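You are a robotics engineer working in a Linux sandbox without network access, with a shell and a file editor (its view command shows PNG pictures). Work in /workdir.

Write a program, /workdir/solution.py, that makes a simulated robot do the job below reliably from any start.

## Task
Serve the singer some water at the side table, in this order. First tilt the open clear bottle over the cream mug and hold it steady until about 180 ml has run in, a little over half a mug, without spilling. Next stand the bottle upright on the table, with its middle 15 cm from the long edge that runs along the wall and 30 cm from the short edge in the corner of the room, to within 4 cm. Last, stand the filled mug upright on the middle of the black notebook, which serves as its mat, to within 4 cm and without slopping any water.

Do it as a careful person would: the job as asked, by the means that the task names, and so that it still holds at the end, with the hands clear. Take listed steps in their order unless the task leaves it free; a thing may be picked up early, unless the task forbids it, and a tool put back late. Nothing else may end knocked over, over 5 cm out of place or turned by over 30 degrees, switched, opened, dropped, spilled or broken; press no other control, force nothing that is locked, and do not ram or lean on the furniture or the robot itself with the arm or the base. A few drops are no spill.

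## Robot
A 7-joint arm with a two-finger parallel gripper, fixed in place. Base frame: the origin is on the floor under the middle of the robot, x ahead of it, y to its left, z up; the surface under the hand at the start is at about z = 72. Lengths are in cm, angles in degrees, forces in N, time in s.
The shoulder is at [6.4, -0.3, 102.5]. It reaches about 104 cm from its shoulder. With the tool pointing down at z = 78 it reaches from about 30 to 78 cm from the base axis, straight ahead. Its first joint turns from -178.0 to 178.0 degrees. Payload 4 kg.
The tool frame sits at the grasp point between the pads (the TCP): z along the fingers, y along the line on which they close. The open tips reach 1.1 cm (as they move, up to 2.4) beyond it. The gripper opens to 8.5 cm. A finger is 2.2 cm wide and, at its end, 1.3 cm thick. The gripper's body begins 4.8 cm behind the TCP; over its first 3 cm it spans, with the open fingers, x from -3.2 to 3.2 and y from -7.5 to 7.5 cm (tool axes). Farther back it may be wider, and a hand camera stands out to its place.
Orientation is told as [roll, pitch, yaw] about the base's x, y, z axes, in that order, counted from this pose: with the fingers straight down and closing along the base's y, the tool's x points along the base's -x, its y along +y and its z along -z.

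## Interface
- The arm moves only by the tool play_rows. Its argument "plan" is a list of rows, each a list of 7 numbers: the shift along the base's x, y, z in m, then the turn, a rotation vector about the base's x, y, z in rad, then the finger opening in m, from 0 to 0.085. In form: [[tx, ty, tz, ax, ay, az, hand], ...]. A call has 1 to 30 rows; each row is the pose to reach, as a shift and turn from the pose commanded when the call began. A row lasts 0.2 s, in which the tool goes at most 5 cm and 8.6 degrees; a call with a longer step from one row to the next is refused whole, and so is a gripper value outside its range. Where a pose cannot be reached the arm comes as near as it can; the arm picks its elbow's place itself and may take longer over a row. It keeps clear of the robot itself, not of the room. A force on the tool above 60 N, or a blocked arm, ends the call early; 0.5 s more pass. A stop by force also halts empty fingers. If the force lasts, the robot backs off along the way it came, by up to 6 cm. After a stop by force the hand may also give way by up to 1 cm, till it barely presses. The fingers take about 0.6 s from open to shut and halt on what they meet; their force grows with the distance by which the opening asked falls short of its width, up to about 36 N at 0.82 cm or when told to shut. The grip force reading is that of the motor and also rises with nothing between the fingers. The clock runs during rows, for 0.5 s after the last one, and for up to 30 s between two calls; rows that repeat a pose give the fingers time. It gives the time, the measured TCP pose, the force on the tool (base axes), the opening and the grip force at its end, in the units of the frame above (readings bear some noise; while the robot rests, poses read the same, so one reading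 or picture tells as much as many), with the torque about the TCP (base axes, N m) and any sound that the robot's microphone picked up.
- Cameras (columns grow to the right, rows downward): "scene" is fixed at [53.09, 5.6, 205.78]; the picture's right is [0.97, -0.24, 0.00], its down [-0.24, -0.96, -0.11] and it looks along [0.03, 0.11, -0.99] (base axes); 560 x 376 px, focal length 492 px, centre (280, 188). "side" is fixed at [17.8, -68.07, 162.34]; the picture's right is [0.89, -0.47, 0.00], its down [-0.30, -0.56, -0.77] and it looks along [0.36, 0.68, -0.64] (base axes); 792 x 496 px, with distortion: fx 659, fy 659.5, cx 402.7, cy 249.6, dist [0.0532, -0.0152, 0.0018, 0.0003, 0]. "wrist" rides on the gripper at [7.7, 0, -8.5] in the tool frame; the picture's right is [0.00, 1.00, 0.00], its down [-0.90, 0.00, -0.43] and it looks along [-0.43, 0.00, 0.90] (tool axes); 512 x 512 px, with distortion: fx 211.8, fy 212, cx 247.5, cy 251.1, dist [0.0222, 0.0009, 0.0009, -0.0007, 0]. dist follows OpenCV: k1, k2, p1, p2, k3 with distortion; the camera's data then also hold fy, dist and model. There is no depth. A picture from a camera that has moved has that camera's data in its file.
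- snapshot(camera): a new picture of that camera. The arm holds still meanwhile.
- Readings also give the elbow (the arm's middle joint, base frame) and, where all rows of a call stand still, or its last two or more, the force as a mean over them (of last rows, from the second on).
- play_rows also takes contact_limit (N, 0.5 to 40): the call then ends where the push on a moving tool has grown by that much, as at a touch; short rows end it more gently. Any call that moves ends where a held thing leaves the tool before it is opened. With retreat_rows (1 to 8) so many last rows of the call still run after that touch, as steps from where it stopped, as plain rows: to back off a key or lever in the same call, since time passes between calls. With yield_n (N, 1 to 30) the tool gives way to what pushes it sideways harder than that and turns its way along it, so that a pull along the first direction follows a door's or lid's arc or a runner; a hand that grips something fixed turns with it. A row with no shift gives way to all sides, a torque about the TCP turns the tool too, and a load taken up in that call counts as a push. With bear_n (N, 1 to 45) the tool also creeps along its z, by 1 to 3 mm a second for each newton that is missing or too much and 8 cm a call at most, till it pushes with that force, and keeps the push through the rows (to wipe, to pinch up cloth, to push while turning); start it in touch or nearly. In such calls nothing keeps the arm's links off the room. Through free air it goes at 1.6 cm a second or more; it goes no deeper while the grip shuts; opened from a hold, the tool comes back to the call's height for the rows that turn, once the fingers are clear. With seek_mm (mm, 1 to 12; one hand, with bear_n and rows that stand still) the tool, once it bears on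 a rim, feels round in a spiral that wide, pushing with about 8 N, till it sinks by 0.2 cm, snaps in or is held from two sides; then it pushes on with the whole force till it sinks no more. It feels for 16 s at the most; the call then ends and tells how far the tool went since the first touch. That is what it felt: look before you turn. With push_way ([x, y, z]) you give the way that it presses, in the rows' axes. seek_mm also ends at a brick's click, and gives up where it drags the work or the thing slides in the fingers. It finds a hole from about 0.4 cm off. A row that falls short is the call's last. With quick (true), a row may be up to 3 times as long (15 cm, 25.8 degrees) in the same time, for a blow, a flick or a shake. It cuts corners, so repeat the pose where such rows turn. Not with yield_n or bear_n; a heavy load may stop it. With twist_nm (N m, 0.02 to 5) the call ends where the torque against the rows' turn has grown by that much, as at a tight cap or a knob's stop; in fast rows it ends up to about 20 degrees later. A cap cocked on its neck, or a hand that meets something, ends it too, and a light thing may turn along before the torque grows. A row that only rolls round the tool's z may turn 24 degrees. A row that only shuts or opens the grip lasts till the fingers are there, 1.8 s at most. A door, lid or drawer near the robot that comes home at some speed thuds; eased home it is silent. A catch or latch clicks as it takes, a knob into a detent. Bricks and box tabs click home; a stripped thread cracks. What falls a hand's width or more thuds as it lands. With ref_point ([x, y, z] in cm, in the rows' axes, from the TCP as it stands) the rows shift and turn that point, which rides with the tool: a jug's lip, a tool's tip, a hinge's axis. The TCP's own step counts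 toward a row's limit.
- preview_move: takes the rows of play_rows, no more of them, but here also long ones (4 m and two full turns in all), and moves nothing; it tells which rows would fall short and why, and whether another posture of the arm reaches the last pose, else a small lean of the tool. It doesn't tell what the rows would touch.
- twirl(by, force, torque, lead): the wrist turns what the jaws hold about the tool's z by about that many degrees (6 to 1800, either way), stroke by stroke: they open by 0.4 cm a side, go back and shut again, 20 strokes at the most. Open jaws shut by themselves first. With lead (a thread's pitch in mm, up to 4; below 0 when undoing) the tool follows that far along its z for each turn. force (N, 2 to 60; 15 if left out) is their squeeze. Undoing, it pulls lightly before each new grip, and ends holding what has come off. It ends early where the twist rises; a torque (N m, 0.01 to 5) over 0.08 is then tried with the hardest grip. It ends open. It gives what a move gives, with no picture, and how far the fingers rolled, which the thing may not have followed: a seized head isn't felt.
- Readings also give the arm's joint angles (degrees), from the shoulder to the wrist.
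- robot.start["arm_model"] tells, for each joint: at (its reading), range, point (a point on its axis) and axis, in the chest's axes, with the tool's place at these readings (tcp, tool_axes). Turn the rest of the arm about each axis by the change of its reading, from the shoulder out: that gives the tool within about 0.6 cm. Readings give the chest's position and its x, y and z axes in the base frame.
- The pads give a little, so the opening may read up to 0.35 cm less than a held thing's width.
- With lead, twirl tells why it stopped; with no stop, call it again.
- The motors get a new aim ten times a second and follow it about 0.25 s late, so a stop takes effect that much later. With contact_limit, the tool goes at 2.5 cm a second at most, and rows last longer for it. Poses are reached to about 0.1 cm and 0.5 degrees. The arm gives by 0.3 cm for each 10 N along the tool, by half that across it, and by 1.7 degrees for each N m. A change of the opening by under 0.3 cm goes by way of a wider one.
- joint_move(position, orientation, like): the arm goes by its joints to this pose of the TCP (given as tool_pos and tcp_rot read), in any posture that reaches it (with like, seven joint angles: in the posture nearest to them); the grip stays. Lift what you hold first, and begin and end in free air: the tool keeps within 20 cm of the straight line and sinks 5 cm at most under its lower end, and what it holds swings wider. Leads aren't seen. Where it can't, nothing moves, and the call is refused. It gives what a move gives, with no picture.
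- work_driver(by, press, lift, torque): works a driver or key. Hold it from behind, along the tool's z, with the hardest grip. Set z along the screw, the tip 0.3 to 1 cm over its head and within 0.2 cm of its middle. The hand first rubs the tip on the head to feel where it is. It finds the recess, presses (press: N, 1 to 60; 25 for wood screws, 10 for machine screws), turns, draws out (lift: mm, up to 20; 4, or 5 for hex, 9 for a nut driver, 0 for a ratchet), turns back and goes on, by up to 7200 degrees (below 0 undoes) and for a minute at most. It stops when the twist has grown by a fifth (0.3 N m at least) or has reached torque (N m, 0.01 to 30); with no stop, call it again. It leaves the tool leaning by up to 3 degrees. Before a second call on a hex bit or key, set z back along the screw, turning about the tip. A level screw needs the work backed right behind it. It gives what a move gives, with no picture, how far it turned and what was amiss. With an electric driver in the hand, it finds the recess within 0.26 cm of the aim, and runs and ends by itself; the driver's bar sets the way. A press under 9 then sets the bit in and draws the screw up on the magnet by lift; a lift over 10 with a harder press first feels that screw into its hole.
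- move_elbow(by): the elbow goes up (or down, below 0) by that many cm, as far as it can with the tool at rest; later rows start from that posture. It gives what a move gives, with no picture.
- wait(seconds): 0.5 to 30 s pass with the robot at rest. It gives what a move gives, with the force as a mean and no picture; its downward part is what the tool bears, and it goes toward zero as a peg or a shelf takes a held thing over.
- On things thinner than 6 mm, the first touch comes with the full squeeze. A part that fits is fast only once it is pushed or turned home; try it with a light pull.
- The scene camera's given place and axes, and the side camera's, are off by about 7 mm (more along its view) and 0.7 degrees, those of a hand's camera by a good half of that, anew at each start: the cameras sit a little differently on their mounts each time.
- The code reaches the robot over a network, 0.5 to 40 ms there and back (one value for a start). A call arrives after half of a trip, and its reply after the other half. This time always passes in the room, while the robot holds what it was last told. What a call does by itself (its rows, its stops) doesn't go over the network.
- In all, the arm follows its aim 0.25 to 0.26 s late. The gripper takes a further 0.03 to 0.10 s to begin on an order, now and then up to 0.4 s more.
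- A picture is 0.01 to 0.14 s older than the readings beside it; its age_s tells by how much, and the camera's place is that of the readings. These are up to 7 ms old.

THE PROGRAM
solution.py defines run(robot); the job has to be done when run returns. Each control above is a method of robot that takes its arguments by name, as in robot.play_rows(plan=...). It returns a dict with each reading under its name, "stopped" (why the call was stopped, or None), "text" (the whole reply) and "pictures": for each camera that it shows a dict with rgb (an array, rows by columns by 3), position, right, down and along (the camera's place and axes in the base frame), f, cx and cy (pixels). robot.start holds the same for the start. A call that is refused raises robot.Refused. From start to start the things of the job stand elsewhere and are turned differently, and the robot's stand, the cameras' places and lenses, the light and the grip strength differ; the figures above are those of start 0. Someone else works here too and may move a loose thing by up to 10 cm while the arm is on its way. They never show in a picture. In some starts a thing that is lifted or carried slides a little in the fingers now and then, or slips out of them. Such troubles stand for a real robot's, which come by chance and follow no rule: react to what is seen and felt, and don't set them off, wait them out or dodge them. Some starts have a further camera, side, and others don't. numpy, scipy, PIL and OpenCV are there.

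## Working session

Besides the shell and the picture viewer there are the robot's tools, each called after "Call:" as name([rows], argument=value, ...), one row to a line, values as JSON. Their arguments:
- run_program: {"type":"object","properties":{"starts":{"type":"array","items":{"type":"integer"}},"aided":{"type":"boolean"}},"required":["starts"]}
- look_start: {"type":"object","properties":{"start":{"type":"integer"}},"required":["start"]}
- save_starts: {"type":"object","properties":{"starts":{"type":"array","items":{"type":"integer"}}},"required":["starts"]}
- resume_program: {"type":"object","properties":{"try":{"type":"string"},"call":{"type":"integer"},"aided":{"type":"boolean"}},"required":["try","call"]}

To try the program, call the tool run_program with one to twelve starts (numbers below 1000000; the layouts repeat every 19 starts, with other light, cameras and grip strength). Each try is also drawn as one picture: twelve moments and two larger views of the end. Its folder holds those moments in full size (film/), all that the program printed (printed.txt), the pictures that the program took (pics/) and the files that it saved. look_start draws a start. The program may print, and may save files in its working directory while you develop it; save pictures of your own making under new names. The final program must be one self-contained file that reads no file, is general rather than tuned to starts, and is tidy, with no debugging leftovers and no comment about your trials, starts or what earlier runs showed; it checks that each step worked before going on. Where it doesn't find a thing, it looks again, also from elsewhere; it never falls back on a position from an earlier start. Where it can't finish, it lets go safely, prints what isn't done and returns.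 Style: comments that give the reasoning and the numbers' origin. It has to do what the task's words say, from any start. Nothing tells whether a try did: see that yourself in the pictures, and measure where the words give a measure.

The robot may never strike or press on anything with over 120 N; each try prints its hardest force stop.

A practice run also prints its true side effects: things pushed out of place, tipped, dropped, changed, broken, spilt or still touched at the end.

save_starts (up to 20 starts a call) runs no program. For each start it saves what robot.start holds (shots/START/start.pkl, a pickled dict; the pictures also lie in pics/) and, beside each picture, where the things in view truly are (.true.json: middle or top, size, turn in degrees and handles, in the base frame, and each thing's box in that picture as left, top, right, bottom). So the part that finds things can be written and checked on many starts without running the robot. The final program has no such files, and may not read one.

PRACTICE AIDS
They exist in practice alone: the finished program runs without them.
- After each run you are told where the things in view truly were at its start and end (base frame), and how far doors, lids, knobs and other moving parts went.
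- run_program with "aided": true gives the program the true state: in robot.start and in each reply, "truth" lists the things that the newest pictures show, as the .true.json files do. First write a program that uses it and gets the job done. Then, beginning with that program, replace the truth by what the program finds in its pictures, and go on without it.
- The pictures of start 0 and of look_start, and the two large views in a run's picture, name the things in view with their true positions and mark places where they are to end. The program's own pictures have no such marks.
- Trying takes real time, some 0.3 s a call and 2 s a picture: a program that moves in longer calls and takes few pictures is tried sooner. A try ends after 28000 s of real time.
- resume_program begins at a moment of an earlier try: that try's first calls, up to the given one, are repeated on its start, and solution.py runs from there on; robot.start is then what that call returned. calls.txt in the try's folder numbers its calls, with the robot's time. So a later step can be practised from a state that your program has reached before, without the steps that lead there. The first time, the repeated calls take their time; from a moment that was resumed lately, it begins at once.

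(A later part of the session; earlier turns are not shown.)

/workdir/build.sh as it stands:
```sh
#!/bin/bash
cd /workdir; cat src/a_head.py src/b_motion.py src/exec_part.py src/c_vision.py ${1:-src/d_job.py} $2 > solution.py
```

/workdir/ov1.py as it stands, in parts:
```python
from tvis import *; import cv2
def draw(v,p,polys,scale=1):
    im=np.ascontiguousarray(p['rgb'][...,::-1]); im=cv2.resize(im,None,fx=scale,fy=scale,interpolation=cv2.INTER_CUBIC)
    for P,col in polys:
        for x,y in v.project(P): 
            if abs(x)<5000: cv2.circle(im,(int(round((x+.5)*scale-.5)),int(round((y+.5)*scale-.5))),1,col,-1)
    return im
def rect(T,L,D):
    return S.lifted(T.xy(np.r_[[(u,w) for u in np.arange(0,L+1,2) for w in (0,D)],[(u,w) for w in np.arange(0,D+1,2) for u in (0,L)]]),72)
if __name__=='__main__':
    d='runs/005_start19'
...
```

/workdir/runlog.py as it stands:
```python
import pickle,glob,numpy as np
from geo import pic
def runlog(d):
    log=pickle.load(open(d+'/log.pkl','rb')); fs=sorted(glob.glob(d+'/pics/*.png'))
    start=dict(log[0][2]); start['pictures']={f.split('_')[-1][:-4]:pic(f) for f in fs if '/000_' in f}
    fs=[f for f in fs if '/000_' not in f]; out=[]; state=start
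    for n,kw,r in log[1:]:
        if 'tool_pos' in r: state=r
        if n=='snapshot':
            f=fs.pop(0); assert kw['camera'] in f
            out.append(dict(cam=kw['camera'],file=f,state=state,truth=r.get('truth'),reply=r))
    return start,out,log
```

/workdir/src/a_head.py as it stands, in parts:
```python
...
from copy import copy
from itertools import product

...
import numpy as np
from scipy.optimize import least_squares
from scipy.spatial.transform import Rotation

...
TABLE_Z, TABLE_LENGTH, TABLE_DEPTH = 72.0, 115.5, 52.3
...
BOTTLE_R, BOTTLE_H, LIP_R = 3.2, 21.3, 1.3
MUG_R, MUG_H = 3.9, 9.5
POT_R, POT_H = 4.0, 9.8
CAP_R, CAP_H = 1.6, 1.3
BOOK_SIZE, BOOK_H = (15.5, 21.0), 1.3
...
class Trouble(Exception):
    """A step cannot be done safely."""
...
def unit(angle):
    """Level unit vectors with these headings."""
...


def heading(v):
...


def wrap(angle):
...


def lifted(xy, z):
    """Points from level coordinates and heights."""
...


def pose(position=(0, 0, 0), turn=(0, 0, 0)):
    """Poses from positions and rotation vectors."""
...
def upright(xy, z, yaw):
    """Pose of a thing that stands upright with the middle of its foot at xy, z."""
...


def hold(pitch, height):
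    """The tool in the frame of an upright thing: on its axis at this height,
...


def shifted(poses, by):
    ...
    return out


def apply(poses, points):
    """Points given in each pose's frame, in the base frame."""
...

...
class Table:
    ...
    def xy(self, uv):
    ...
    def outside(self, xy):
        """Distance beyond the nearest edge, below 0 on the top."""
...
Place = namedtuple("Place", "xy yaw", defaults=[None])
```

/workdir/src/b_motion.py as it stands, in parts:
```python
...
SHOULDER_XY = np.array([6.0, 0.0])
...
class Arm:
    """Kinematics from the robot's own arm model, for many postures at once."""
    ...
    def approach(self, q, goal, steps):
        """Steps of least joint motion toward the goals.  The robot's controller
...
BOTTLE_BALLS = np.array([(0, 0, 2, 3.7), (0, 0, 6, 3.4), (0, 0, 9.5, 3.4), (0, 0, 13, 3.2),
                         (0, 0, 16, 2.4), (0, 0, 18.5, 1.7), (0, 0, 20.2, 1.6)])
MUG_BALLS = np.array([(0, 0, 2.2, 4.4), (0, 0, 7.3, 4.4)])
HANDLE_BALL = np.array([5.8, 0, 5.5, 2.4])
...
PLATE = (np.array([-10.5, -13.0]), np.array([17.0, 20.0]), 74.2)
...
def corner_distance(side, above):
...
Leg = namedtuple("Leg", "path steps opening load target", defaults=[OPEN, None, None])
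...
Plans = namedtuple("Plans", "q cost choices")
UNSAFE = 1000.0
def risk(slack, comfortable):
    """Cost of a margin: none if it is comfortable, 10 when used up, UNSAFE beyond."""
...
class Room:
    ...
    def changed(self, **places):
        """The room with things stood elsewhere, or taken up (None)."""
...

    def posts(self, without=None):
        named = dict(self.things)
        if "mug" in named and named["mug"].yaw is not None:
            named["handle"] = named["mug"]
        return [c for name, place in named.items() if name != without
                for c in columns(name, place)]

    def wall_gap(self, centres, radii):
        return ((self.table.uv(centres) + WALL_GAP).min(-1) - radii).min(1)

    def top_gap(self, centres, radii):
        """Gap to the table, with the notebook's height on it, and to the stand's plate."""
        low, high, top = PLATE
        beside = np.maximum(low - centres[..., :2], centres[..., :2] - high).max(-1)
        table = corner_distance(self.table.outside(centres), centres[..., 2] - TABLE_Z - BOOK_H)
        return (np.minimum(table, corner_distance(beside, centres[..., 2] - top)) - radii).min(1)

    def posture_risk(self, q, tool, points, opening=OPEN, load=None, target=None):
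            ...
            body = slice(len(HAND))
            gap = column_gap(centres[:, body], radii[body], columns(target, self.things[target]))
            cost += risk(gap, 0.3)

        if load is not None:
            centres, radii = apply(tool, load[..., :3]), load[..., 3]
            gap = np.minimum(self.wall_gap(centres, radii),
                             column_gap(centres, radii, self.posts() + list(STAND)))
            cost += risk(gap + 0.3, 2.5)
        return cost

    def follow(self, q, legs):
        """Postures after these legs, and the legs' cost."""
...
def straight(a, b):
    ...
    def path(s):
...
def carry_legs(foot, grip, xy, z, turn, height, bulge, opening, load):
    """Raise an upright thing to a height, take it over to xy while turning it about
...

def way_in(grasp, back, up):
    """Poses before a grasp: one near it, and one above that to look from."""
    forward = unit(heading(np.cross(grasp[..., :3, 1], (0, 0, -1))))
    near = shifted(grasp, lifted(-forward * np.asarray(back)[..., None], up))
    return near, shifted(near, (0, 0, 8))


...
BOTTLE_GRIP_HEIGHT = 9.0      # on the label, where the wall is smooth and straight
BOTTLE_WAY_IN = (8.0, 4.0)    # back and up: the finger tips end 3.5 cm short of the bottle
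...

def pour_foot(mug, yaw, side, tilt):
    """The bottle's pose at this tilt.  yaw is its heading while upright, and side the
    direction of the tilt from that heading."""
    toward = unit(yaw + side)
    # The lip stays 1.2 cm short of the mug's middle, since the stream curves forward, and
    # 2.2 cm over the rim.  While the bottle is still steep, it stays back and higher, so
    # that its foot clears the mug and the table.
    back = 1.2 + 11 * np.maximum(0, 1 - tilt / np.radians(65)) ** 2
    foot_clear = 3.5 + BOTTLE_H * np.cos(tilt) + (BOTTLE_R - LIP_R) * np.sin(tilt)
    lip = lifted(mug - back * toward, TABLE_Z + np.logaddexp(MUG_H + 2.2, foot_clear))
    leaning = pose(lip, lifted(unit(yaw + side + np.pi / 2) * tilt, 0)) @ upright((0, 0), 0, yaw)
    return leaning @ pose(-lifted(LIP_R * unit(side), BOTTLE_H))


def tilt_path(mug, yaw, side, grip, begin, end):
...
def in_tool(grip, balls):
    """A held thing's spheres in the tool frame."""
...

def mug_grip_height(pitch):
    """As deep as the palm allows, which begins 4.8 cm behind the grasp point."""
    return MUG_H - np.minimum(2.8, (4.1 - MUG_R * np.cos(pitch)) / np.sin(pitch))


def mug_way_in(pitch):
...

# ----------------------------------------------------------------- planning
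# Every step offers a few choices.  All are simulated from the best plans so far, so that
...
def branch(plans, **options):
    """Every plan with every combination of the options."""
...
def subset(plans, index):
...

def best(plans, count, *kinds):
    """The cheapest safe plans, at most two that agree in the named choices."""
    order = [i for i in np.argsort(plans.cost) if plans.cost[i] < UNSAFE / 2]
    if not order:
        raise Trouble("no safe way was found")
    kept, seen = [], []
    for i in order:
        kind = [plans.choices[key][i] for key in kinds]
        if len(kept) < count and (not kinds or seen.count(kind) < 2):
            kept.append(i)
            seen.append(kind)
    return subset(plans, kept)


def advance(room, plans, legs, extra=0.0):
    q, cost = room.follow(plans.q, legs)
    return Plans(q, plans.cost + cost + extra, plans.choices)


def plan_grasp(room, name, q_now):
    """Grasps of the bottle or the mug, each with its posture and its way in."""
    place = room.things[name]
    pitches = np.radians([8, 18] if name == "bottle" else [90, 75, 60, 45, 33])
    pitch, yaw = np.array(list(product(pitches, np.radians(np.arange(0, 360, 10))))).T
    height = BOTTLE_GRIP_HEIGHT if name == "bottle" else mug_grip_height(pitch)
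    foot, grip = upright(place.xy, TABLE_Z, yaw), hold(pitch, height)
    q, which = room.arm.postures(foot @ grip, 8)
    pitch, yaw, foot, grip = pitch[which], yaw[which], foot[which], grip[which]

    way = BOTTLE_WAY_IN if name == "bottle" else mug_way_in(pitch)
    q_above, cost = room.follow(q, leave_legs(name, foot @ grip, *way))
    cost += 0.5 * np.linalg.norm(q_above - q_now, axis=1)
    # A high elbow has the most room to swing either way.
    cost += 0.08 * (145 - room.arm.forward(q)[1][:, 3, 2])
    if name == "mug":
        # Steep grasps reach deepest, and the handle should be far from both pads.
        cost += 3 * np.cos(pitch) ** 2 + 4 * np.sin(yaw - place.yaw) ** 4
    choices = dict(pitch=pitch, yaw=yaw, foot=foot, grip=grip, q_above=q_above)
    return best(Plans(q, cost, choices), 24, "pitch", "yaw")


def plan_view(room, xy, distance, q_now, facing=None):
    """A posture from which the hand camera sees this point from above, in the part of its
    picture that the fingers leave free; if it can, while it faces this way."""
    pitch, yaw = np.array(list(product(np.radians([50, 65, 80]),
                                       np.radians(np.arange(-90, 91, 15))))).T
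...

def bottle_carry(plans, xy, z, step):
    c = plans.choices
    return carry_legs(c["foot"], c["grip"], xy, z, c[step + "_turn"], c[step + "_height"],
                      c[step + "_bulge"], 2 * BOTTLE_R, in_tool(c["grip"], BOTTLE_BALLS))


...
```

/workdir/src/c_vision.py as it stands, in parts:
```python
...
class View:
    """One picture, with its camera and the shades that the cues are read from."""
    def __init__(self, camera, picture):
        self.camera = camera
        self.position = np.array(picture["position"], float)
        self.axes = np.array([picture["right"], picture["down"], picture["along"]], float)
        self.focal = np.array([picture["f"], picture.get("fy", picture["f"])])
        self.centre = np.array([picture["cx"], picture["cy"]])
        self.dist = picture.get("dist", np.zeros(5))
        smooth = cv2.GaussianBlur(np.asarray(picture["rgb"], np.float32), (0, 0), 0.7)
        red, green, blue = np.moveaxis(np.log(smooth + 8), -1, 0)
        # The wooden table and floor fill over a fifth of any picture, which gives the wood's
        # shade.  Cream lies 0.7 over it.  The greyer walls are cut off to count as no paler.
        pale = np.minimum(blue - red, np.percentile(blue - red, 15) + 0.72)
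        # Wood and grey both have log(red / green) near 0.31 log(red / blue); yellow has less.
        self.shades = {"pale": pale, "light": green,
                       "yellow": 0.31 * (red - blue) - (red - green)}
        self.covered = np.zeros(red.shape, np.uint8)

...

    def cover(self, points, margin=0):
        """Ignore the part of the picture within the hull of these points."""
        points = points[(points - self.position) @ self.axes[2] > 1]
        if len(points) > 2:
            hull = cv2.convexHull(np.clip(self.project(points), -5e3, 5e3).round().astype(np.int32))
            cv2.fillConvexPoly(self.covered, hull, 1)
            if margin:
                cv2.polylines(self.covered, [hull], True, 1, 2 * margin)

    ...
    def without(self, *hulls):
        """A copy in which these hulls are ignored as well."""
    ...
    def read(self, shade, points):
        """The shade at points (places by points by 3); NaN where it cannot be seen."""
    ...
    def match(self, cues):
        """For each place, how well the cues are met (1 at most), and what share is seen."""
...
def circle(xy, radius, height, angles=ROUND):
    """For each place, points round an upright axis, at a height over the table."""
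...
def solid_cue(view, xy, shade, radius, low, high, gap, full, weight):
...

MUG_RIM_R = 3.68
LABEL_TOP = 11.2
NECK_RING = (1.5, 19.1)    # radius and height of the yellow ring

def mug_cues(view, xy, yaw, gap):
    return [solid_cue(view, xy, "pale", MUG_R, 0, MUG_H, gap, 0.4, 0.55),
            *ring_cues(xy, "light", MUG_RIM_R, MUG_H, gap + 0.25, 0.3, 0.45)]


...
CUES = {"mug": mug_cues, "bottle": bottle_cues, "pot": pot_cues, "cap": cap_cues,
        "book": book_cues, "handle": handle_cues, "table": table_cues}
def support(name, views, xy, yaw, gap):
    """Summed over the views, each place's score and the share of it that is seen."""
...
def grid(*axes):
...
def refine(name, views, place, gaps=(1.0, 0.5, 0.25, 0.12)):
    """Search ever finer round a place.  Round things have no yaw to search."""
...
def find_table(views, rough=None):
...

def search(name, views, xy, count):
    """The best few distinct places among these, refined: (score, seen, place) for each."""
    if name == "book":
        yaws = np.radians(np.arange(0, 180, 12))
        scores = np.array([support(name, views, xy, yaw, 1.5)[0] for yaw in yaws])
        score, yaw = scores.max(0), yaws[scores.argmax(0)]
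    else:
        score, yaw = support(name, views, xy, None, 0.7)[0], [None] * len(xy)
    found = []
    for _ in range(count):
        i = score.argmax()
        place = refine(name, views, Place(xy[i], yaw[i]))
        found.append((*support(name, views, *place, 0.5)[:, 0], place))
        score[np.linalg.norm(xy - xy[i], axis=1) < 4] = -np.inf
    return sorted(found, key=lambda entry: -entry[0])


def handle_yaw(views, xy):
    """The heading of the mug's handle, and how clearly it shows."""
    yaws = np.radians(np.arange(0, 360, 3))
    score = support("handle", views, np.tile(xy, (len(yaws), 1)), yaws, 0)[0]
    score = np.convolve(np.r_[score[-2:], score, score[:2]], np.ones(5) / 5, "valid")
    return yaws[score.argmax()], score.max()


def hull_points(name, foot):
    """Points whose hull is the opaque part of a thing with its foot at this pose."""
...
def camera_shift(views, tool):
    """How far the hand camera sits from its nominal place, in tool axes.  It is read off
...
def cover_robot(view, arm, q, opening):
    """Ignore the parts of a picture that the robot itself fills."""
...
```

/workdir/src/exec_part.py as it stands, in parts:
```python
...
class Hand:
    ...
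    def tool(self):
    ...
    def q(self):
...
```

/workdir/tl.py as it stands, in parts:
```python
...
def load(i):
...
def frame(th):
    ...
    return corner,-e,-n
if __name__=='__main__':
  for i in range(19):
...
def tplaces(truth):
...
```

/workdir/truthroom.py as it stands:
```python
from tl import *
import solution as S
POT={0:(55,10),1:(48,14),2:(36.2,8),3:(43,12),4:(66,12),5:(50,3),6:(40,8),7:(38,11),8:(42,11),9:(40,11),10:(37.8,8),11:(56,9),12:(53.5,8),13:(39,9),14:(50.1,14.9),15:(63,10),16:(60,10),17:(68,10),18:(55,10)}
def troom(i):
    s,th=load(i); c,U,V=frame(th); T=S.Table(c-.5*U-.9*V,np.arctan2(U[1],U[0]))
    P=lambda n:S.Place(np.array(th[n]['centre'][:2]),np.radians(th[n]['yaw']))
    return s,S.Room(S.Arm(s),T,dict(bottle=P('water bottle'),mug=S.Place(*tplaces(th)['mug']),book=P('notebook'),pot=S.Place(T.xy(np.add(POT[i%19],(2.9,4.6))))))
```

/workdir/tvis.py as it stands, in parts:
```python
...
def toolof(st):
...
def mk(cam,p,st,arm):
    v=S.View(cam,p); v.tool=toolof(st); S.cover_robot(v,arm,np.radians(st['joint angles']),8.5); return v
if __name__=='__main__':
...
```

View /workdir/pics/a.jpg

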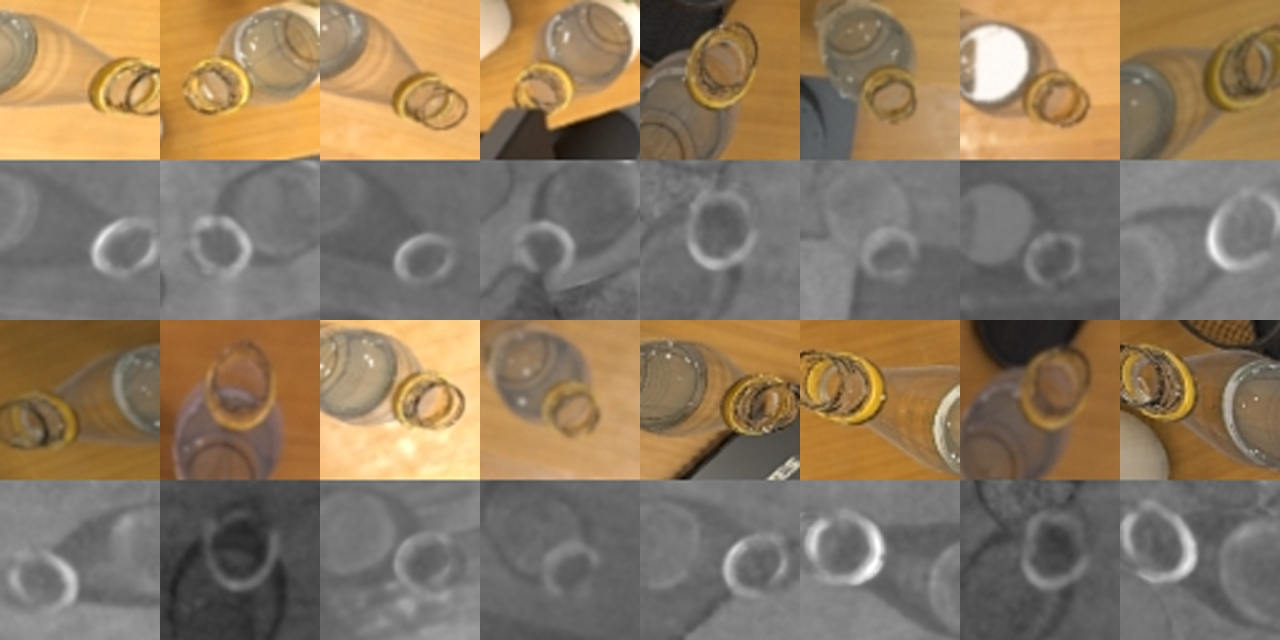

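```bash
cd /workdir && sed -i 's/^MUG_RIM_R = 3.68/MUG_RIM_R = 3.75/; s/^LABEL_TOP = 11.2/LABEL_TOP = 11.4/; s/NECK_RING = (1.5, 19.1) /NECK_RING = (1.45, 19.7)/' src/c_vision.py && ./build.sh && cat > ov2.py <<'E'
from ov1 import *
fs=sorted(glob.glob('runs/004_start1/pics/*wrist.png')); print(fs)
from tl import load
s,th=load(1); b=tplaces(th)['bottle'][0]; ims=[]
for f in fs[1:4]:
    p=pic(f); v=S.View('wrist',p); A=np.radians(np.arange(0,360,10))
    ims.append(draw(v,p,[(S.circle(b[None],r,z,A)[0],c) for r,z,c in((3.2,0,(0,0,255)),(3.2,6.2,(255,0,0)),(3.2,11.4,(255,0,0)),(1.45,19.7,(0,0,255)),(1.3,21.3,(0,255,0)))]))
cv2.imwrite('pics/a.jpg',np.hstack(ims))
E
python3 ov2.py
```

```text
['runs/004_start1/pics/000_wrist.png', 'runs/004_start1/pics/005_wrist.png', 'runs/004_start1/pics/007_wrist.png', 'runs/004_start1/pics/009_wrist.png', 'runs/004_start1/pics/013_wrist.png', 'runs/004_start1/pics/020_wrist.png', 'runs/004_start1/pics/024_wrist.png', 'runs/004_start1/pics/037_wrist.png', 'runs/004_start1/pics/059_wrist.png', 'runs/004_start1/pics/069_wrist.png', 'runs/004_start1/pics/079_wrist.png', 'runs/004_start1/pics/093_wrist.png']
```

View /workdir/pics/a.jpg

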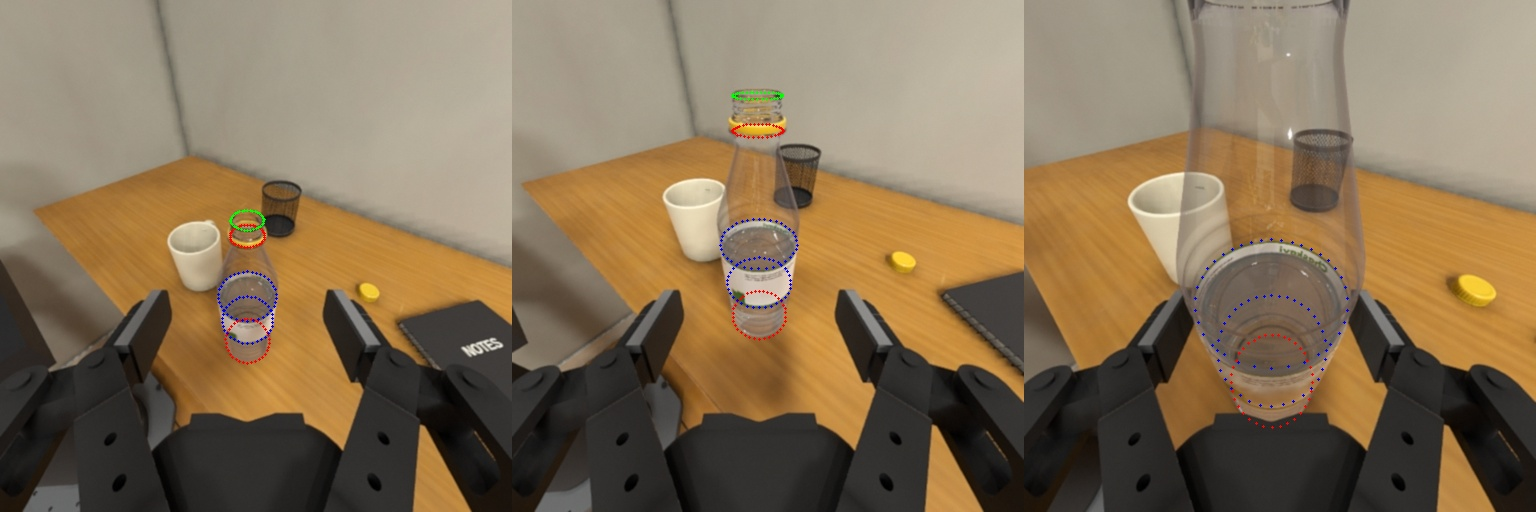

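```bash
cd /workdir && sed -i 's/NECK_RING = (1.45, 19.7)/NECK_RING = (1.5, 19.8)/' src/c_vision.py && ./build.sh && cat > scan2.py <<'E'
from tvis import *
D=[]
for d in sorted(glob.glob('runs/00[56]*')):
    start,snaps,log=runlog(d); arm=S.Arm(start); tp=tplaces(start['truth'])
    W=[mk('wrist',start['pictures']['wrist'],start,arm)]+[mk('wrist',pic(s['file']),s['state'],arm) for s in snaps]
    D.append((W,tp,S.camera_shift(W,W[-1].tool)))
M=np.mean([d[2] for d in D],0); print(M,np.std([d[2] for d in D],0))
for name,f in (('none',lambda s:0*s),('raw',lambda s:s),('demean',lambda s:s-M),('half z',lambda s:(s-M)*[1,1,.5]),('no z',lambda s:(s-M)*[1,1,0]),('y only',lambda s:(s-M)*[0,1,0]),('x raw',lambda s:s-M*[0,1,1]),('z .3',lambda s:s-M*[1,1,.5])):
    E=[];SC=[]
    for W,tp,sh in D:
        for v in W:
            p0=v.position.copy(); v.position=p0+v.tool[:3,:3]@f(sh)
            for n in('mug','bottle'):
                p=S.refine(n,[v],S.Place(*tp[n]),(0.5,0.25,0.12)); sc,se=S.support(n,[v],*p,0.4)[:,0]
                if se>.9 and sc>.5:
                    e=p.xy-tp[n][0]; r=v.axes[0,:2]; r=r/np.linalg.norm(r); E.append((e@r,e@[-r[1],r[0]])); SC.append(sc)
            v.position=p0
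    E=np.array(E); print(name,len(E),E.mean(0),E.std(0),np.mean(SC))
E
python3 scan2.py
```

```text
[-0.14  0.03  0.58] [0.26 0.22 0.46]
none 64 [-0.04  0.06] [0.48 0.33] 0.691090539097786
raw 66 [-0.08  0.07] [0.21 0.18] 0.7132450287992304
demean 66 [-0.09  0.08] [0.31 0.19] 0.6972833582849214
half z 66 [-0.08  0.07] [0.34 0.2 ] 0.6934015994722192
no z 66 [-0.08  0.06] [0.41 0.24] 0.6851922761310231
y only 64 [-0.08  0.07] [0.42 0.33] 0.690095623023808
x raw 66 [-0.08 -0.07] [0.3  0.19] 0.6974418054927479
z .3 66 [-0.1   0.14] [0.2  0.17] 0.7065272277051752
```

```bash
cd /workdir && cp -r src src_v1 && python3 - <<'E'
s=open('src/b_motion.py').read()
def rep(a,b):
    global s
    assert a in s,a
    s=s.replace(a,b)
rep('''        """Gap to the table, with the notebook's height on it, and to the stand's plate."""
        low, high, top = PLATE
        beside = np.maximum(low - centres[..., :2], centres[..., :2] - high).max(-1)
        table = corner_distance(self.table.outside(centres), centres[..., 2] - TABLE_Z - BOOK_H)
''','''        """Gap to the stand's plate and to the table.  The notebook may lie anywhere on it,
        and until the things have been found, so may the bottle."""
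        low, high, top = PLATE
        beside = np.maximum(low - centres[..., :2], centres[..., :2] - high).max(-1)
        level = TABLE_Z + (BOOK_H if self.things else BOTTLE_H)
        table = corner_distance(self.table.outside(centres), centres[..., 2] - level)
''')
rep('''            cost += risk(gap + 0.3, 2.5)
''','''            cost += risk(gap + 0.3, 2.5)
            # Water is better carried over the table than over the floor.
            cost += np.clip(self.table.outside(centres[:, 0]) + 4, 0, 10)
''')
i=s.index('def way_in('); j=s.index('def pour_foot(')
s=s[:i]+'''def way_in(name, grasp):
    """Three poses on the way to a grasp: above all things; near, with the finger tips some
    4 cm short; and at the entry.  The last 2.5 cm are level, so that the pads pass the
    thing where it is narrow, and then close in on its round wall at a flat angle."""
    forward = unit(heading(np.cross(grasp[..., :3, 1], (0, 0, -1))))
    entry = shifted(grasp, lifted(-2.5 * forward, 0))
    near = shifted(entry, -7.5 * grasp[..., :3, 2] + (0, 0, 2.0 if name == "bottle" else 0))
    above = near.copy()
    above[..., 2, 3] = TABLE_Z + BOTTLE_H + 6
    return above, near, entry


def leave_legs(name, grasp):
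    above, near, entry = way_in(name, grasp)
    return [Leg(straight(grasp, entry), 1, target=name), Leg(straight(entry, near), 3, target=name),
            Leg(straight(near, above), 3)]


def grip_height(name, pitch):
    """The bottle is held on its label, high enough for the hand camera to see its neck.
    The mug is held as deep as the palm allows, which begins 4.8 cm behind the grasp point."""
    if name == "bottle":
        return 10.0
    return MUG_H - np.minimum(3.2, (4.35 - MUG_R * np.cos(pitch)) / np.sin(pitch))


LAST_TILT = np.radians(97)


'''+s[j:]
i=s.index('def mug_grip_height('); j=s.index('# ----------------------------------------------------------------- planning')
s=s[:i]+s[j:]
i=s.index('def best('); j=s.index('def advance(')
s=s[:i]+'''def best(plans, count, *kinds, alike=2):
    """The cheapest safe plans, with only so many that are alike in the named choices."""
    order = [i for i in np.argsort(plans.cost) if plans.cost[i] < UNSAFE / 2]
    if not order:
        raise Trouble("no safe way was found")
    kept, seen = [], []
    for i in order:
        kind = [plans.choices[key][i] for key in kinds]
        if len(kept) < count and (not kinds or seen.count(kind) < alike):
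            kept.append(i)
            seen.append(kind)
    return subset(plans, kept)


def weed_out(room, plans, legs, extra, count, *kinds):
    """Keep the plans that do best on these later legs, tried from a rough posture.
    That is much cheaper than following every plan all the way there."""
    rough = room.arm.approach(plans.q, legs[0].path(0), 8)
    cost = plans.cost + room.follow(rough, legs)[1] + extra
    kept = best(Plans(plans.q, cost, {**plans.choices, "before": plans.cost}), count, *kinds)
    return Plans(kept.q, kept.choices["before"], kept.choices)


'''+s[j:]
rep('''[90, 75, 60, 45, 33])''','''[90, 72, 55, 38, 20])''')
rep('''    height = BOTTLE_GRIP_HEIGHT if name == "bottle" else mug_grip_height(pitch)
    foot, grip = upright(place.xy, TABLE_Z, yaw), hold(pitch, height)
''','''    foot, grip = upright(place.xy, room.level(name), yaw), hold(pitch, grip_height(name, pitch))
''')
rep('''    way = BOTTLE_WAY_IN if name == "bottle" else mug_way_in(pitch)
    q_above, cost = room.follow(q, leave_legs(name, foot @ grip, *way))
''','''    q_above, cost = room.follow(q, leave_legs(name, foot @ grip))
''')
rep('''    if name == "mug":
        # Steep grasps reach deepest, and the handle should be far from both pads.
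        cost += 3 * np.cos(pitch) ** 2 + 4 * np.sin(yaw - place.yaw) ** 4
    choices = dict(pitch=pitch, yaw=yaw, foot=foot, grip=grip, q_above=q_above)
    return best(Plans(q, cost, choices), 24, "pitch", "yaw")
''','''    choices = dict(pitch=pitch, yaw=yaw, foot=foot, grip=grip, q_above=q_above)
    if name == "mug":
        # Steep grasps reach deepest, and the handle should be far from both pads.
        choices["handle"] = place.yaw - yaw
        cost += 3 * np.cos(pitch) ** 2 + 4 * np.sin(choices["handle"]) ** 4
    # Every pitch is kept in the running: only the flatter ones reach far places.
    return best(best(Plans(q, cost, choices), 200, "pitch", "yaw"), 60, "pitch", alike=12)
''')
rep('''    def posts(self, without=None):''','''    def level(self, name):
        """The height that a thing stands at: on the table, or on the notebook."""
        book = self.things["book"]
        offset = unit(book.yaw + np.array([0, np.pi / 2])) @ (self.things[name].xy - book.xy)
        return TABLE_Z + BOOK_H * (np.abs(offset) < np.array(BOOK_SIZE) / 2).all()

    def posts(self, without=None):''')
i=s.index('def bottle_carry(')
s=s[:i]+'''def carry(name, plans, xy, z):
    """The legs that take the held thing to xy, z in the way that each plan has chosen."""
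    c = plans.choices
    if name == "bottle":
        radius, balls = BOTTLE_R, BOTTLE_BALLS
    else:
        handle = np.tile(HANDLE_BALL, (len(plans.q), 1, 1))
        handle[:, 0, :2] = HANDLE_BALL[0] * unit(c["handle"])
        radius, balls = MUG_R, np.hstack([np.tile(MUG_BALLS, (len(handle), 1, 1)), handle])
    return carry_legs(c["foot"], c["grip"], xy, z, c["turn"], np.maximum(c["height"], z + 0.5),
                      c["bulge"], 2 * radius, in_tool(c["grip"], balls))


def with_turns(plans, xy, **options):
    """Turns about the vertical, round the one that keeps the arm's shape on the way to xy."""
    plans = branch(plans, turn=np.radians(np.arange(-100, 101, 20)), **options)
    c = plans.choices
    c["turn"] += wrap(heading(xy - SHOULDER_XY) - heading(c["foot"][:, :2, 3] - SHOULDER_XY))
    c["end_yaw"] = heading(c["foot"][:, :2, 0]) + c["turn"]
    return plans


def with_routes(plans):
    """Over the notebook, the mug or the bottle; straight or curved.  Also what each costs:
    low is best for water, and straight is shortest."""
    plans = branch(plans, height=TABLE_Z + np.array([3.0, 13.0, 24.5]), bulge=[-10, 0, 10])
    return plans, 0.5 * (plans.choices["height"] - TABLE_Z) + 0.05 * np.abs(plans.choices["bulge"])


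def plan_pour(room, plans):
    """Carry the bottle to the mug's side, tilt it and right it again."""
    mug = room.things["mug"].xy

    def tilting(plans):
        c = plans.choices
        return [Leg(tilt_path(mug, c["end_yaw"], c["side"], c["grip"], 0, LAST_TILT), 10,
                    2 * BOTTLE_R, in_tool(c["grip"], BOTTLE_BALLS))]

    plans = with_turns(plans, mug, side=np.radians([-90, -45, 0, 45, 90]))
    plans = weed_out(room, plans, tilting(plans), np.abs(plans.choices["turn"]),
                     50, "end_yaw", "side")
    plans, extra = with_routes(plans)
    c = plans.choices
    beside = pour_foot(mug, c["end_yaw"], c["side"], 0)
    plans = advance(room, plans, carry("bottle", plans, beside[:, :2, 3], beside[:, 2, 3]), extra)
    cost = plans.cost + room.follow(plans.q, tilting(plans))[1]
    return best(Plans(plans.q, cost, {**c, "beside": beside}), 16, "end_yaw", "side")


def plan_set_down(room, name, plans, xy):
    """Carry the held thing to xy, stand it there, and draw the hand away."""
    # The handle keeps its place relative to the hand, so the way in shows it to be clear.
    after = room.changed(**{name: Place(xy)})
    z = after.level(name)

    def leaving(plans):
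        return leave_legs(name, upright(xy, z, plans.choices["end_yaw"]) @ plans.choices["grip"])

    plans = with_turns(plans, xy)
    plans = weed_out(after, plans, leaving(plans), np.abs(plans.choices["turn"]), 80)
    plans, extra = with_routes(plans)
    plans = advance(room, plans, carry(name, plans, xy, z), extra)
    return best(advance(after, plans, leaving(plans)), 1)


def plan_bottle(room, plans, spot):
    """Both of the bottle's steps.  The choices that come back are those up to the pouring."""
    poured = plan_pour(room, plans)
    onward = {**poured.choices, "foot": poured.choices["beside"], "pour": np.arange(len(poured.q))}
    whole = plan_set_down(room, "bottle", Plans(poured.q, poured.cost, onward), spot)
    return subset(poured, whole.choices["pour"])._replace(cost=whole.cost)


'''
open('src/b_motion.py','w').write(s)
E
cat > tplan.py <<'E'
from truthroom import *; import time,sys
np.set_printoptions(precision=0,suppress=True,linewidth=200)
D=np.degrees
def one(i,s,room):
    t=time.time(); q=np.radians(s['joint angles']); goal=room.table.xy(S.SPOT)
    try:
        p=S.plan_grasp(room,'bottle',q); c0=p.cost[0]; r2=room.changed(bottle=None)
        p=S.plan_bottle(r2,p,goal); c={k:v[0] for k,v in p.choices.items()}
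        az=S.heading(room.things['bottle'].xy-S.SHOULDER_XY)
        print(i,'B %.0f %.0f'%(c0,p.cost[0]),D([c['pitch'],S.wrap(c['yaw']-az),c['side'],c['turn']]),c['height'],c['bulge'],'%.0fs'%(time.time()-t),end=' ')
        r3=room.changed(bottle=S.Place(goal)); t=time.time()
        p=S.plan_grasp(r3,'mug',p.q[0]); c0=p.cost[0]
        p=S.plan_set_down(r3.changed(mug=None),'mug',p,room.things['book'].xy); c={k:v[0] for k,v in p.choices.items()}
        az=S.heading(room.things['mug'].xy-S.SHOULDER_XY)
        print('  M %.0f %.0f'%(c0,p.cost[0]),D([c['pitch'],S.wrap(c['yaw']-az),S.wrap(c['handle']),c['turn']]),c['height'],c['bulge'],'%.0fs'%(time.time()-t))
    except S.Trouble as e:
        import traceback; print(i,'FAIL',[f.name for f in traceback.extract_tb(e.__traceback__)])
if __name__=='__main__':
  for i in map(int,sys.argv[1:]) if sys.argv[1:] else range(19): one(i,*troom(i))
E
./build.sh; export OMP_NUM_THREADS=1 OPENBLAS_NUM_THREADS=1; (python3 tplan.py 0 1 2 3 4 5 6 7 8 9 > /tmp/a.txt 2>&1 &  python3 tplan.py 10 11 12 13 14 15 16 17 18 > /tmp/b.txt 2>&1; wait); cat /tmp/a.txt /tmp/b.txt
```

```text
0 B 4 12 [18. 92.  0. 24.] 75.0 0.0 4s   M 3 10 [  55. -132.  -32.   62.] 75.0 0.0 2s
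1 B 4 32 [18. 59. 90. 18.] 75.0 0.0 3s   M 3 6 [ 72.  71. -14. -63.] 75.0 0.0 3s
2 FAIL ['one', 'plan_bottle', 'plan_set_down', 'weed_out', 'best']
3 B 3 16 [18. 70.  0. 10.] 75.0 0.0 3s   M 7 16 [  72.   50. -163. -106.] 75.0 0.0 2s
4 B 4 16 [ 18.  88. -90.  15.] 75.0 0.0 4s   M 4 13 [ 72.   4. -16. -46.] 85.0 0.0 3s
5 B 4 11 [18. 68.  0. 63.] 75.0 0.0 4s   M 4 10 [  72. -165.   20.   31.] 75.0 0.0 2s
6 B 4 21 [18. 43.  0. 63.] 75.0 0.0 3s   M 7 10 [  90.   50. -180.  -60.] 75.0 0.0 2s
7 B 5 31 [18. 95.  0.  6.] 75.0 0.0 3s   M 7 11 [ 90.  89. 177. -92.] 75.0 0.0 2s
8 B 4 19 [18. 84.  0. 41.] 75.0 0.0 3s   M 4 9 [ 90.   3. -23. -74.] 75.0 10.0 3s
9 B 3 30 [18. 84.  0. 20.] 75.0 0.0 3s   M 6 15 [  90. -146.  -35.  -63.] 75.0 -10.0 2s
10 B 5 28 [18. 54. 90. 27.] 75.0 0.0 3s   M 10 16 [  72.   -3.  -35. -130.] 75.0 10.0 3s
11 B 4 48 [18. 35. 45. 18.] 85.0 0.0 3s   M 4 8 [ 72.  36. -30. -63.] 75.0 -10.0 3s
12 B 5 16 [ 18.  63. -45.  85.] 75.0 0.0 4s   M 6 11 [  72. -112.   34.   34.] 75.0 10.0 2s
13 B 6 33 [18. 87.  0. 25.] 75.0 0.0 3s   M 3 6 [ 72.  82.  21. -94.] 75.0 0.0 3s
14 B 3 13 [18. 88.  0. 36.] 75.0 0.0 3s   M 2 5 [ 72.  72.  -3. -87.] 75.0 0.0 3s
15 B 4 20 [18. 48. 45. 31.] 75.0 0.0 4s   M 4 6 [ 72. -73. -15.   8.] 75.0 0.0 3s
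16 B 3 14 [18. 85. 45. 22.] 75.0 0.0 3s   M 2 7 [  55.  103.   23. -115.] 75.0 0.0 2s
17 B 7 19 [ 18. -49.  90.  88.] 75.0 10.0 3s   M 3 6 [ 72. 113.  23. -77.] 75.0 0.0 2s
18 B 3 11 [18. 86.  0. 19.] 75.0 0.0 4s   M 3 12 [  55.  137.   38. -151.] 75.0 0.0 1s
```

```bash
cd /workdir && python3 - <<'E'
s=open('src/b_motion.py').read()
def rep(a,b):
    global s
    assert a in s,a
    s=s.replace(a,b)
rep('''    def wall_gap(self''','''    def with_finger_room(self, xy):
        """This goal, shifted by up to 2.2 of the 4 cm allowed if a thing stands so near
        that the open fingers, which reach out 6.2 cm, would not pass it by 1.5 cm."""
        posts = np.array(self.posts()).reshape(-1, 4)
        away = xy - posts[:, :2]
        lack = np.maximum(0, 7.7 + posts[:, 2] - np.linalg.norm(away, axis=1))
        push = (lack * (posts[:, 3] > TABLE_Z + 5)) @ unit(heading(away))
        return xy + push / max(1, np.linalg.norm(push) / 2.2)

    def wall_gap(self''')
open('src/b_motion.py','w').write(s)
s=open('tplan.py').read()
s=s.replace("p=S.plan_bottle(r2,p,goal)","goal=r2.with_finger_room(goal); p=S.plan_bottle(r2,p,goal)")
open('tplan.py','w').write(s)

s=open('src/c_vision.py').read()
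rep('''self.shades = {"pale": pale, "light": green,''','''self.shades = {"pale": pale, "light": green, "cream": pale + 0.6 * green,''')
rep('''solid_cue(view, xy, "pale", MUG_R, 0, MUG_H, gap, 0.4, 0.55)''','''solid_cue(view, xy, "cream", MUG_R, 0, MUG_H, gap, 0.45, 0.55)''')
rep('''    def cover(self, points, margin=0):''','''    def move(self, motion):
        """Correct the camera's place by a rigid motion."""
        self.position = apply(motion, self.position[None])[0]
        self.axes = self.axes @ motion[:3, :3].T

    def cover(self, points, margin=0):''')
i=s.index('def search('); j=s.index('def handle_yaw(')
s=s[:i]+'''class Sighting(namedtuple("Sighting", "place score seen")):
    @property
    def belief(self):
        """The mean score, discounted where little is seen.  Real things get 0.4 to 0.7."""
        return self.score / (self.seen + 0.3)


def sight(name, views, place, gaps=(1.0, 0.5, 0.25, 0.12)):
    place = refine(name, views, place, gaps)
    return Sighting(place, *support(name, views, *place, 0.5)[:, 0])


def search(name, views, xy, count):
    """The best few distinct sightings of a thing near any of these places."""
    yaws = np.radians(np.arange(0, 180, 12)) if name == "book" else [None]
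    gap = 1.5 if name == "book" else 0.7
    score, seen = np.stack([support(name, views, xy, yaw, gap) for yaw in yaws], 1)
    belief = score / (seen + 0.3)
    which, belief = belief.argmax(0), belief.max(0)
    found = []
    for _ in range(count):
        i = belief.argmax()
        found.append(sight(name, views, Place(xy[i], yaws[which[i]])))
        belief[np.linalg.norm(xy - xy[i], axis=1) < 4] = -np.inf
    return sorted(found, key=lambda sighting: -sighting.belief)


RADII = {"book": 7.0, "pot": POT_R, "cap": CAP_R, "mug": MUG_R, "bottle": BOTTLE_R}


def find_things(views, table):
    """One sighting of each thing, such that no two are of the same place."""
    def clashes(sightings):
        return sum(np.linalg.norm(a.place.xy - b.place.xy) < max(RADII[m], RADII[n])
                   for (m, a), (n, b) in combinations(zip(RADII, sightings), 2)
                   if {m, n} != {"book", "mug"})

    options = []
    for name in RADII:
        step = 2.0 if name == "book" else 1.0
        uv = grid(np.arange(1, TABLE_LENGTH, step), np.arange(1, TABLE_DEPTH, step))
        options.append(search(name, views, table.xy(uv), 3))
    chosen = max(product(*options), key=lambda pick: sum(s.belief for s in pick) - clashes(pick))
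    return dict(zip(RADII, chosen))


def best_motion(view, cues_at, pivot, freedoms, gaps):
    """The small rigid motion that makes cues fit a view.  Each freedom is a shift and a
    turn in the pivot's frame that move the cues by about 1 cm."""
    def poses(motions):
        return pivot @ pose(motions[..., :3], motions[..., 3:]) @ np.linalg.inv(pivot)

    rng, motion = np.random.default_rng(0), np.zeros(6)
    for gap in gaps:
        tries = motion + gap * rng.normal(size=(300, len(freedoms))) @ freedoms
        moved = poses(tries)
        score = view.match([cue._replace(more=apply(moved, cue.more), less=apply(moved, cue.less))
                            for cue in cues_at(max(gap, 0.25))])[0]
        motion = tries[np.argsort(-score)[:10]].mean(0)
    return poses(motion), score.max()


'''+s[j:]
open('src/c_vision.py','w').write(s)
s=open('src/a_head.py').read()
rep("from itertools import product","from itertools import combinations, product")
rep("from scipy.optimize import least_squares\n","")
open('src/a_head.py','w').write(s)
E
cat > src/d_eyes.py <<'E'


class Eyes:
    """Knows where the table and the things on it are, and keeps that up to date."""

    def __init__(self, robot, arm, hand):
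        self.robot, self.arm, self.hand = robot, arm, hand
        self.cameras = list(robot.start["pictures"])
        self.shift = np.zeros(3)      # of the hand camera on its mount
        self.corrections = {}         # of the fixed cameras
        self.table, self.things = None, {}

    def view(self, camera, picture=None):
        picture = picture or self.robot.snapshot(camera=camera)["pictures"][camera]
        view, hand = View(camera, picture), self.hand
        view.tool = hand.tool
        view.move(self.correction(view))
        cover_robot(view, self.arm, hand.q, hand.state["grip_width"])
        if hand.load:
            view.cover(hull_points(hand.load, hand.foot), margin=2)
        return view

    def correction(self, view):
        if view.camera == "wrist":
            return pose(view.tool[:3, :3] @ self.shift)
        return self.corrections.get(view.camera, np.eye(4))

    def calibrate_hand_camera(self, views):
        """From views that were taken before any correction; they are corrected too."""
        self.shift = camera_shift(views, views[-1].tool)
        for view in views:
            view.move(self.correction(view))

    def calibrate_fixed_camera(self, view):
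        """Bring a fixed camera into line with what the hand camera has found."""
        def cues_at(gap):
            places = {**self.things, "table": Place(self.table.corner, self.table.yaw)}
            return [cue for name, (xy, yaw) in places.items()
                    for cue in CUES[name](view, xy[None], np.array([yaw or 0.0]), gap)]

        middle = upright(self.table.xy((TABLE_LENGTH / 2, TABLE_DEPTH / 2)), TABLE_Z, 0)
        freedoms = np.diag([1, 1, 0.7, 0.007, 0.007, 0.012])
        motion = best_motion(view, cues_at, middle, freedoms, (2, 1.4, 1, 0.7, 0.5, 0.3, 0.2, 0.1))[0]
        self.corrections[view.camera] = np.linalg.inv(motion) @ self.correction(view)

    def hull(self, name):
        xy, yaw = self.things[name]
        return hull_points(name, upright(xy, TABLE_Z, yaw or 0.0))

    def track(self, name, views):
        """Confirm a thing's place, or find where it has been moved to.  Gives False where
        these views don't show it, and raises Trouble where they show that it is gone."""
        others = [other for other in self.things if other not in (name, "book")]
        views = [view.without(*map(self.hull, others)) for view in views]
        old = self.things[name]
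        found = sight(name, views, old, (0.5, 0.25, 0.12))
        if found.belief < 0.45:
            # It may have been moved by up to 10 cm.
            steps = np.arange(-12, 12.1, 2 if name == "book" else 1)
            xy = old.xy + grid(steps, steps)
            xy = xy[(self.table.outside(xy) < 0) & (np.linalg.norm(xy - old.xy, axis=1) < 12.5)]
            elsewhere = search(name, views, xy, 2)[0]
            if elsewhere.belief > max(0.38, found.belief + 0.15):
                found = elsewhere
        DBG(name, found, old)
        if found.belief < 0.3:
            if found.seen > 0.9 and found.belief < 0.2 and name in ("bottle", "mug", "book"):
                raise Trouble(f"the {name} is not where it was")
            return False
        self.things[name] = found.place
        if name == "mug":
            moved = np.linalg.norm(found.place.xy - old.xy) > 1
            yaw, clearness = handle_yaw(views, found.place.xy)
            if old.yaw is not None and not moved and clearness < 0.6:
                yaw = old.yaw
            self.things[name] = Place(found.place.xy, yaw)
        return True

    def update(self, *needed, cameras=None):
        """Look at all things again.  Tells whether the needed ones were seen."""
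        views = [self.view(camera) for camera in cameras or self.cameras]
        seen = {name: self.track(name, views) for name in list(self.things)}
        return all(seen[name] for name in needed)
E
cat > tvis2.py <<'E'
from tvis import *
class FH:
    load=None
    def set(s,st): s.state=st; s.tool=toolof(st); s.q=np.radians(st['joint angles'])
class FR: pass
for d in sorted(glob.glob('runs/00[56]*'))[int(sys.argv[1])::2]:
    start,snaps,log=runlog(d); tp=tplaces(start['truth']); c,U,V=frame({t['name']:t for t in start['truth']}); arm=S.Arm(start); t0=time.time()
    r=FR(); r.start=start; h=FH(); h.set(start); E=S.Eyes(r,arm,h)
    first={k:E.view(k,p) for k,p in start['pictures'].items()}
    T0=S.find_table(list(first.values())); W=[first['wrist']]
    for s in snaps: h.set(s['state']); W.append(E.view('wrist',pic(s['file'])))
    E.calibrate_hand_camera(W); E.table=S.find_table(W,T0); F=S.find_things(W,E.table); E.things={k:f.place for k,f in F.items()}
    out=d[-2:]+' '+' '.join(f"{n} {f.belief:.2f}"+(f" e{np.linalg.norm(f.place.xy-tp[n][0]):.1f}" if n in tp else '') for n,f in F.items())
    h.set(start)
    for k in ('scene','side'):
        E.calibrate_fixed_camera(first[k]); v=E.view(k,start['pictures'][k]); out+=f' |{k}'
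        for n in('mug','bottle','book'):
            f=S.sight(n,[v],E.things[n],(.5,.25,.12)); out+=f" {f.belief:.2f}/{f.seen:.1f} e{np.linalg.norm(f.place.xy-tp[n][0]):.1f}"
    print(out,f'{time.time()-t0:.0f}s')
E
sed -i 's#src/c_vision.py#src/c_vision.py src/d_eyes.py#' build.sh; ./build.sh;  export OMP_NUM_THREADS=1 OPENBLAS_NUM_THREADS=1; python3 tplan.py 2 11 10; (python3 tvis2.py 0 > /tmp/a.txt 2>&1 &  python3 tvis2.py 1 > /tmp/b.txt 2>&1; wait); sort /tmp/a.txt /tmp/b.txt
```

```text
2 B 5 30 [18. 39.  0. 25.] 75.0 0.0 4s   M 3 6 [ 72.  34.  21. -91.] 75.0 0.0 4s
11 B 4 48 [18. 35. 45. 18.] 85.0 0.0 4s   M 4 8 [ 72.  36. -30. -63.] 75.0 -10.0 3s
10 B 5 28 [18. 54. 90. 27.] 75.0 0.0 3s   M 10 16 [  72.   -3.  -35. -130.] 75.0 10.0 3s
19 book 0.65 e0.3 pot 0.64 e0.1 cap 0.66 mug 0.67 e0.0 bottle 0.61 e0.1 |scene 0.49/1.0 e0.0 0.47/1.0 e0.4 0.68/1.0 e0.4 |side 0.54/0.4 e0.2 -0.00/0.0 e1.2 0.69/1.0 e0.3 14s
20 book 0.71 e0.1 pot 0.63 cap 0.70 mug 0.57 e0.1 bottle 0.63 e0.1 |scene 0.45/1.0 e0.3 0.42/1.0 e0.0 0.65/1.0 e1.3 |side 0.62/1.0 e0.2 0.53/1.0 e0.1 0.70/1.0 e0.4 14s
21 book 0.66 e0.1 pot 0.43 e0.3 cap 0.72 e0.3 mug 0.62 e0.3 bottle 0.59 e0.1 |scene 0.36/1.0 e0.4 0.29/1.0 e0.7 0.67/1.0 e0.2 |side 0.67/1.0 e0.1 0.53/1.0 e0.1 0.51/1.0 e0.1 11s
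22 book 0.69 e0.6 pot 0.62 cap 0.70 mug 0.71 e0.4 bottle 0.51 e0.0 |scene 0.35/0.3 e0.4 0.12/0.1 e1.0 0.66/1.0 e0.5 |side 0.59/1.0 e0.6 0.43/1.0 e0.2 0.67/1.0 e0.5 11s
23 book 0.58 e0.7 pot 0.59 cap 0.63 mug 0.66 e0.3 bottle 0.40 e0.2 |scene 0.39/1.0 e0.4 0.55/1.0 e0.3 0.51/1.0 e1.3 |side 0.70/1.0 e0.3 0.30/1.0 e0.7 0.65/1.0 e0.6 8s
24 book 0.73 e0.5 pot 0.63 cap 0.68 mug 0.71 e0.2 bottle 0.65 e0.1 |scene 0.15/1.0 e0.3 0.34/1.0 e0.2 0.70/1.0 e0.5 |side 0.61/1.0 e0.2 0.48/1.0 e0.2 0.58/1.0 e0.6 8s
25 book 0.71 e0.4 pot 0.61 cap 0.71 mug 0.68 e0.3 bottle 0.64 e0.2 |scene 0.67/1.0 e0.3 0.51/1.0 e0.4 0.64/1.0 e0.4 |side 0.49/1.0 e0.2 0.48/1.0 e0.4 0.71/1.0 e0.3 11s
26 book 0.73 e0.5 pot 0.59 cap 0.72 mug 0.63 e0.3 bottle 0.62 e0.1 |scene 0.28/1.0 e0.3 0.45/1.0 e0.7 0.67/1.0 e0.4 |side 0.52/1.0 e0.2 0.31/1.0 e0.4 0.65/1.0 e0.5 10s
27 book 0.71 e0.1 pot 0.63 cap 0.70 mug 0.60 e0.2 bottle 0.55 e0.2 |scene 0.34/1.0 e0.2 0.44/1.0 e0.4 0.69/1.0 e1.1 |side 0.60/1.0 e0.2 0.53/1.0 e0.2 0.61/1.0 e0.4 15s
28 book 0.67 e0.3 pot 0.61 cap 0.46 mug 0.62 e0.3 bottle 0.64 e0.1 |scene 0.60/1.0 e0.3 0.41/1.0 e0.1 0.54/1.0 e0.3 |side 0.55/1.0 e0.2 0.54/1.0 e0.1 0.70/1.0 e0.4 15s
29 book 0.74 e0.6 pot 0.58 e0.2 cap 0.74 mug 0.55 e0.2 bottle 0.64 e0.1 |scene 0.00/0.0 e2.0 0.51/1.0 e0.1 0.68/1.0 e0.4 |side 0.46/0.4 e0.3 0.55/1.0 e0.1 0.71/1.0 e0.4 14s
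30 book 0.57 e1.0 pot 0.48 cap 0.63 mug 0.69 e0.5 bottle 0.67 e0.3 |scene 0.67/1.0 e0.5 0.47/1.0 e0.2 0.62/1.0 e0.4 |side 0.53/1.0 e0.5 0.51/1.0 e0.2 0.64/1.0 e0.3 15s
31 book 0.73 e0.4 pot 0.66 e0.2 cap 0.68 mug 0.73 e0.2 bottle 0.61 e0.0 |scene 0.49/1.0 e0.1 0.48/1.0 e0.1 0.68/1.0 e1.0 |side 0.43/0.3 e0.8 0.53/1.0 e0.1 0.69/1.0 e0.5 13s
32 book 0.64 e0.5 pot 0.65 cap 0.73 mug 0.59 e0.1 bottle 0.68 e0.2 |scene 0.54/1.0 e0.2 0.40/1.0 e0.2 0.55/1.0 e0.7 |side 0.29/1.0 e0.5 0.52/1.0 e0.2 0.72/1.0 e0.6 14s
33 book 0.56 e0.3 pot 0.60 cap 0.67 mug 0.71 e0.1 bottle 0.49 e0.2 |scene 0.53/1.0 e0.3 0.53/1.0 e0.2 0.68/1.0 e0.5 |side 0.62/1.0 e0.1 0.47/1.0 e0.2 0.63/1.0 e0.1 14s
34 book 0.51 e0.3 pot 0.61 cap 0.58 mug 0.54 e0.3 bottle 0.66 e0.2 |scene 0.48/1.0 e0.2 0.45/1.0 e0.3 0.52/1.0 e0.6 |side 0.62/1.0 e0.3 0.49/1.0 e0.2 0.58/1.0 e0.2 13s
35 book 0.67 e0.5 pot 0.67 cap 0.63 mug 0.54 e0.2 bottle 0.67 e0.2 |scene 0.47/1.0 e0.5 0.49/1.0 e0.5 0.71/1.0 e0.4 |side 0.67/1.0 e0.2 0.48/1.0 e0.3 0.65/1.0 e0.6 12s
36 book 0.56 e0.7 pot 0.43 e0.7 cap 0.70 mug 0.55 e0.4 bottle 0.57 e0.5 |scene 0.56/1.0 e0.4 0.44/1.0 e0.5 0.59/1.0 e0.2 |side 0.39/1.0 e0.4 0.38/1.0 e0.4 0.49/0.8 e0.8 13s
37 book 0.56 e0.3 pot 0.63 cap 0.70 mug 0.59 e0.2 bottle 0.70 e0.1 |scene 0.45/1.0 e0.4 0.43/1.0 e0.4 0.69/1.0 e0.7 |side 0.55/1.0 e0.2 0.43/1.0 e0.1 0.54/1.0 e0.4 11s
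```

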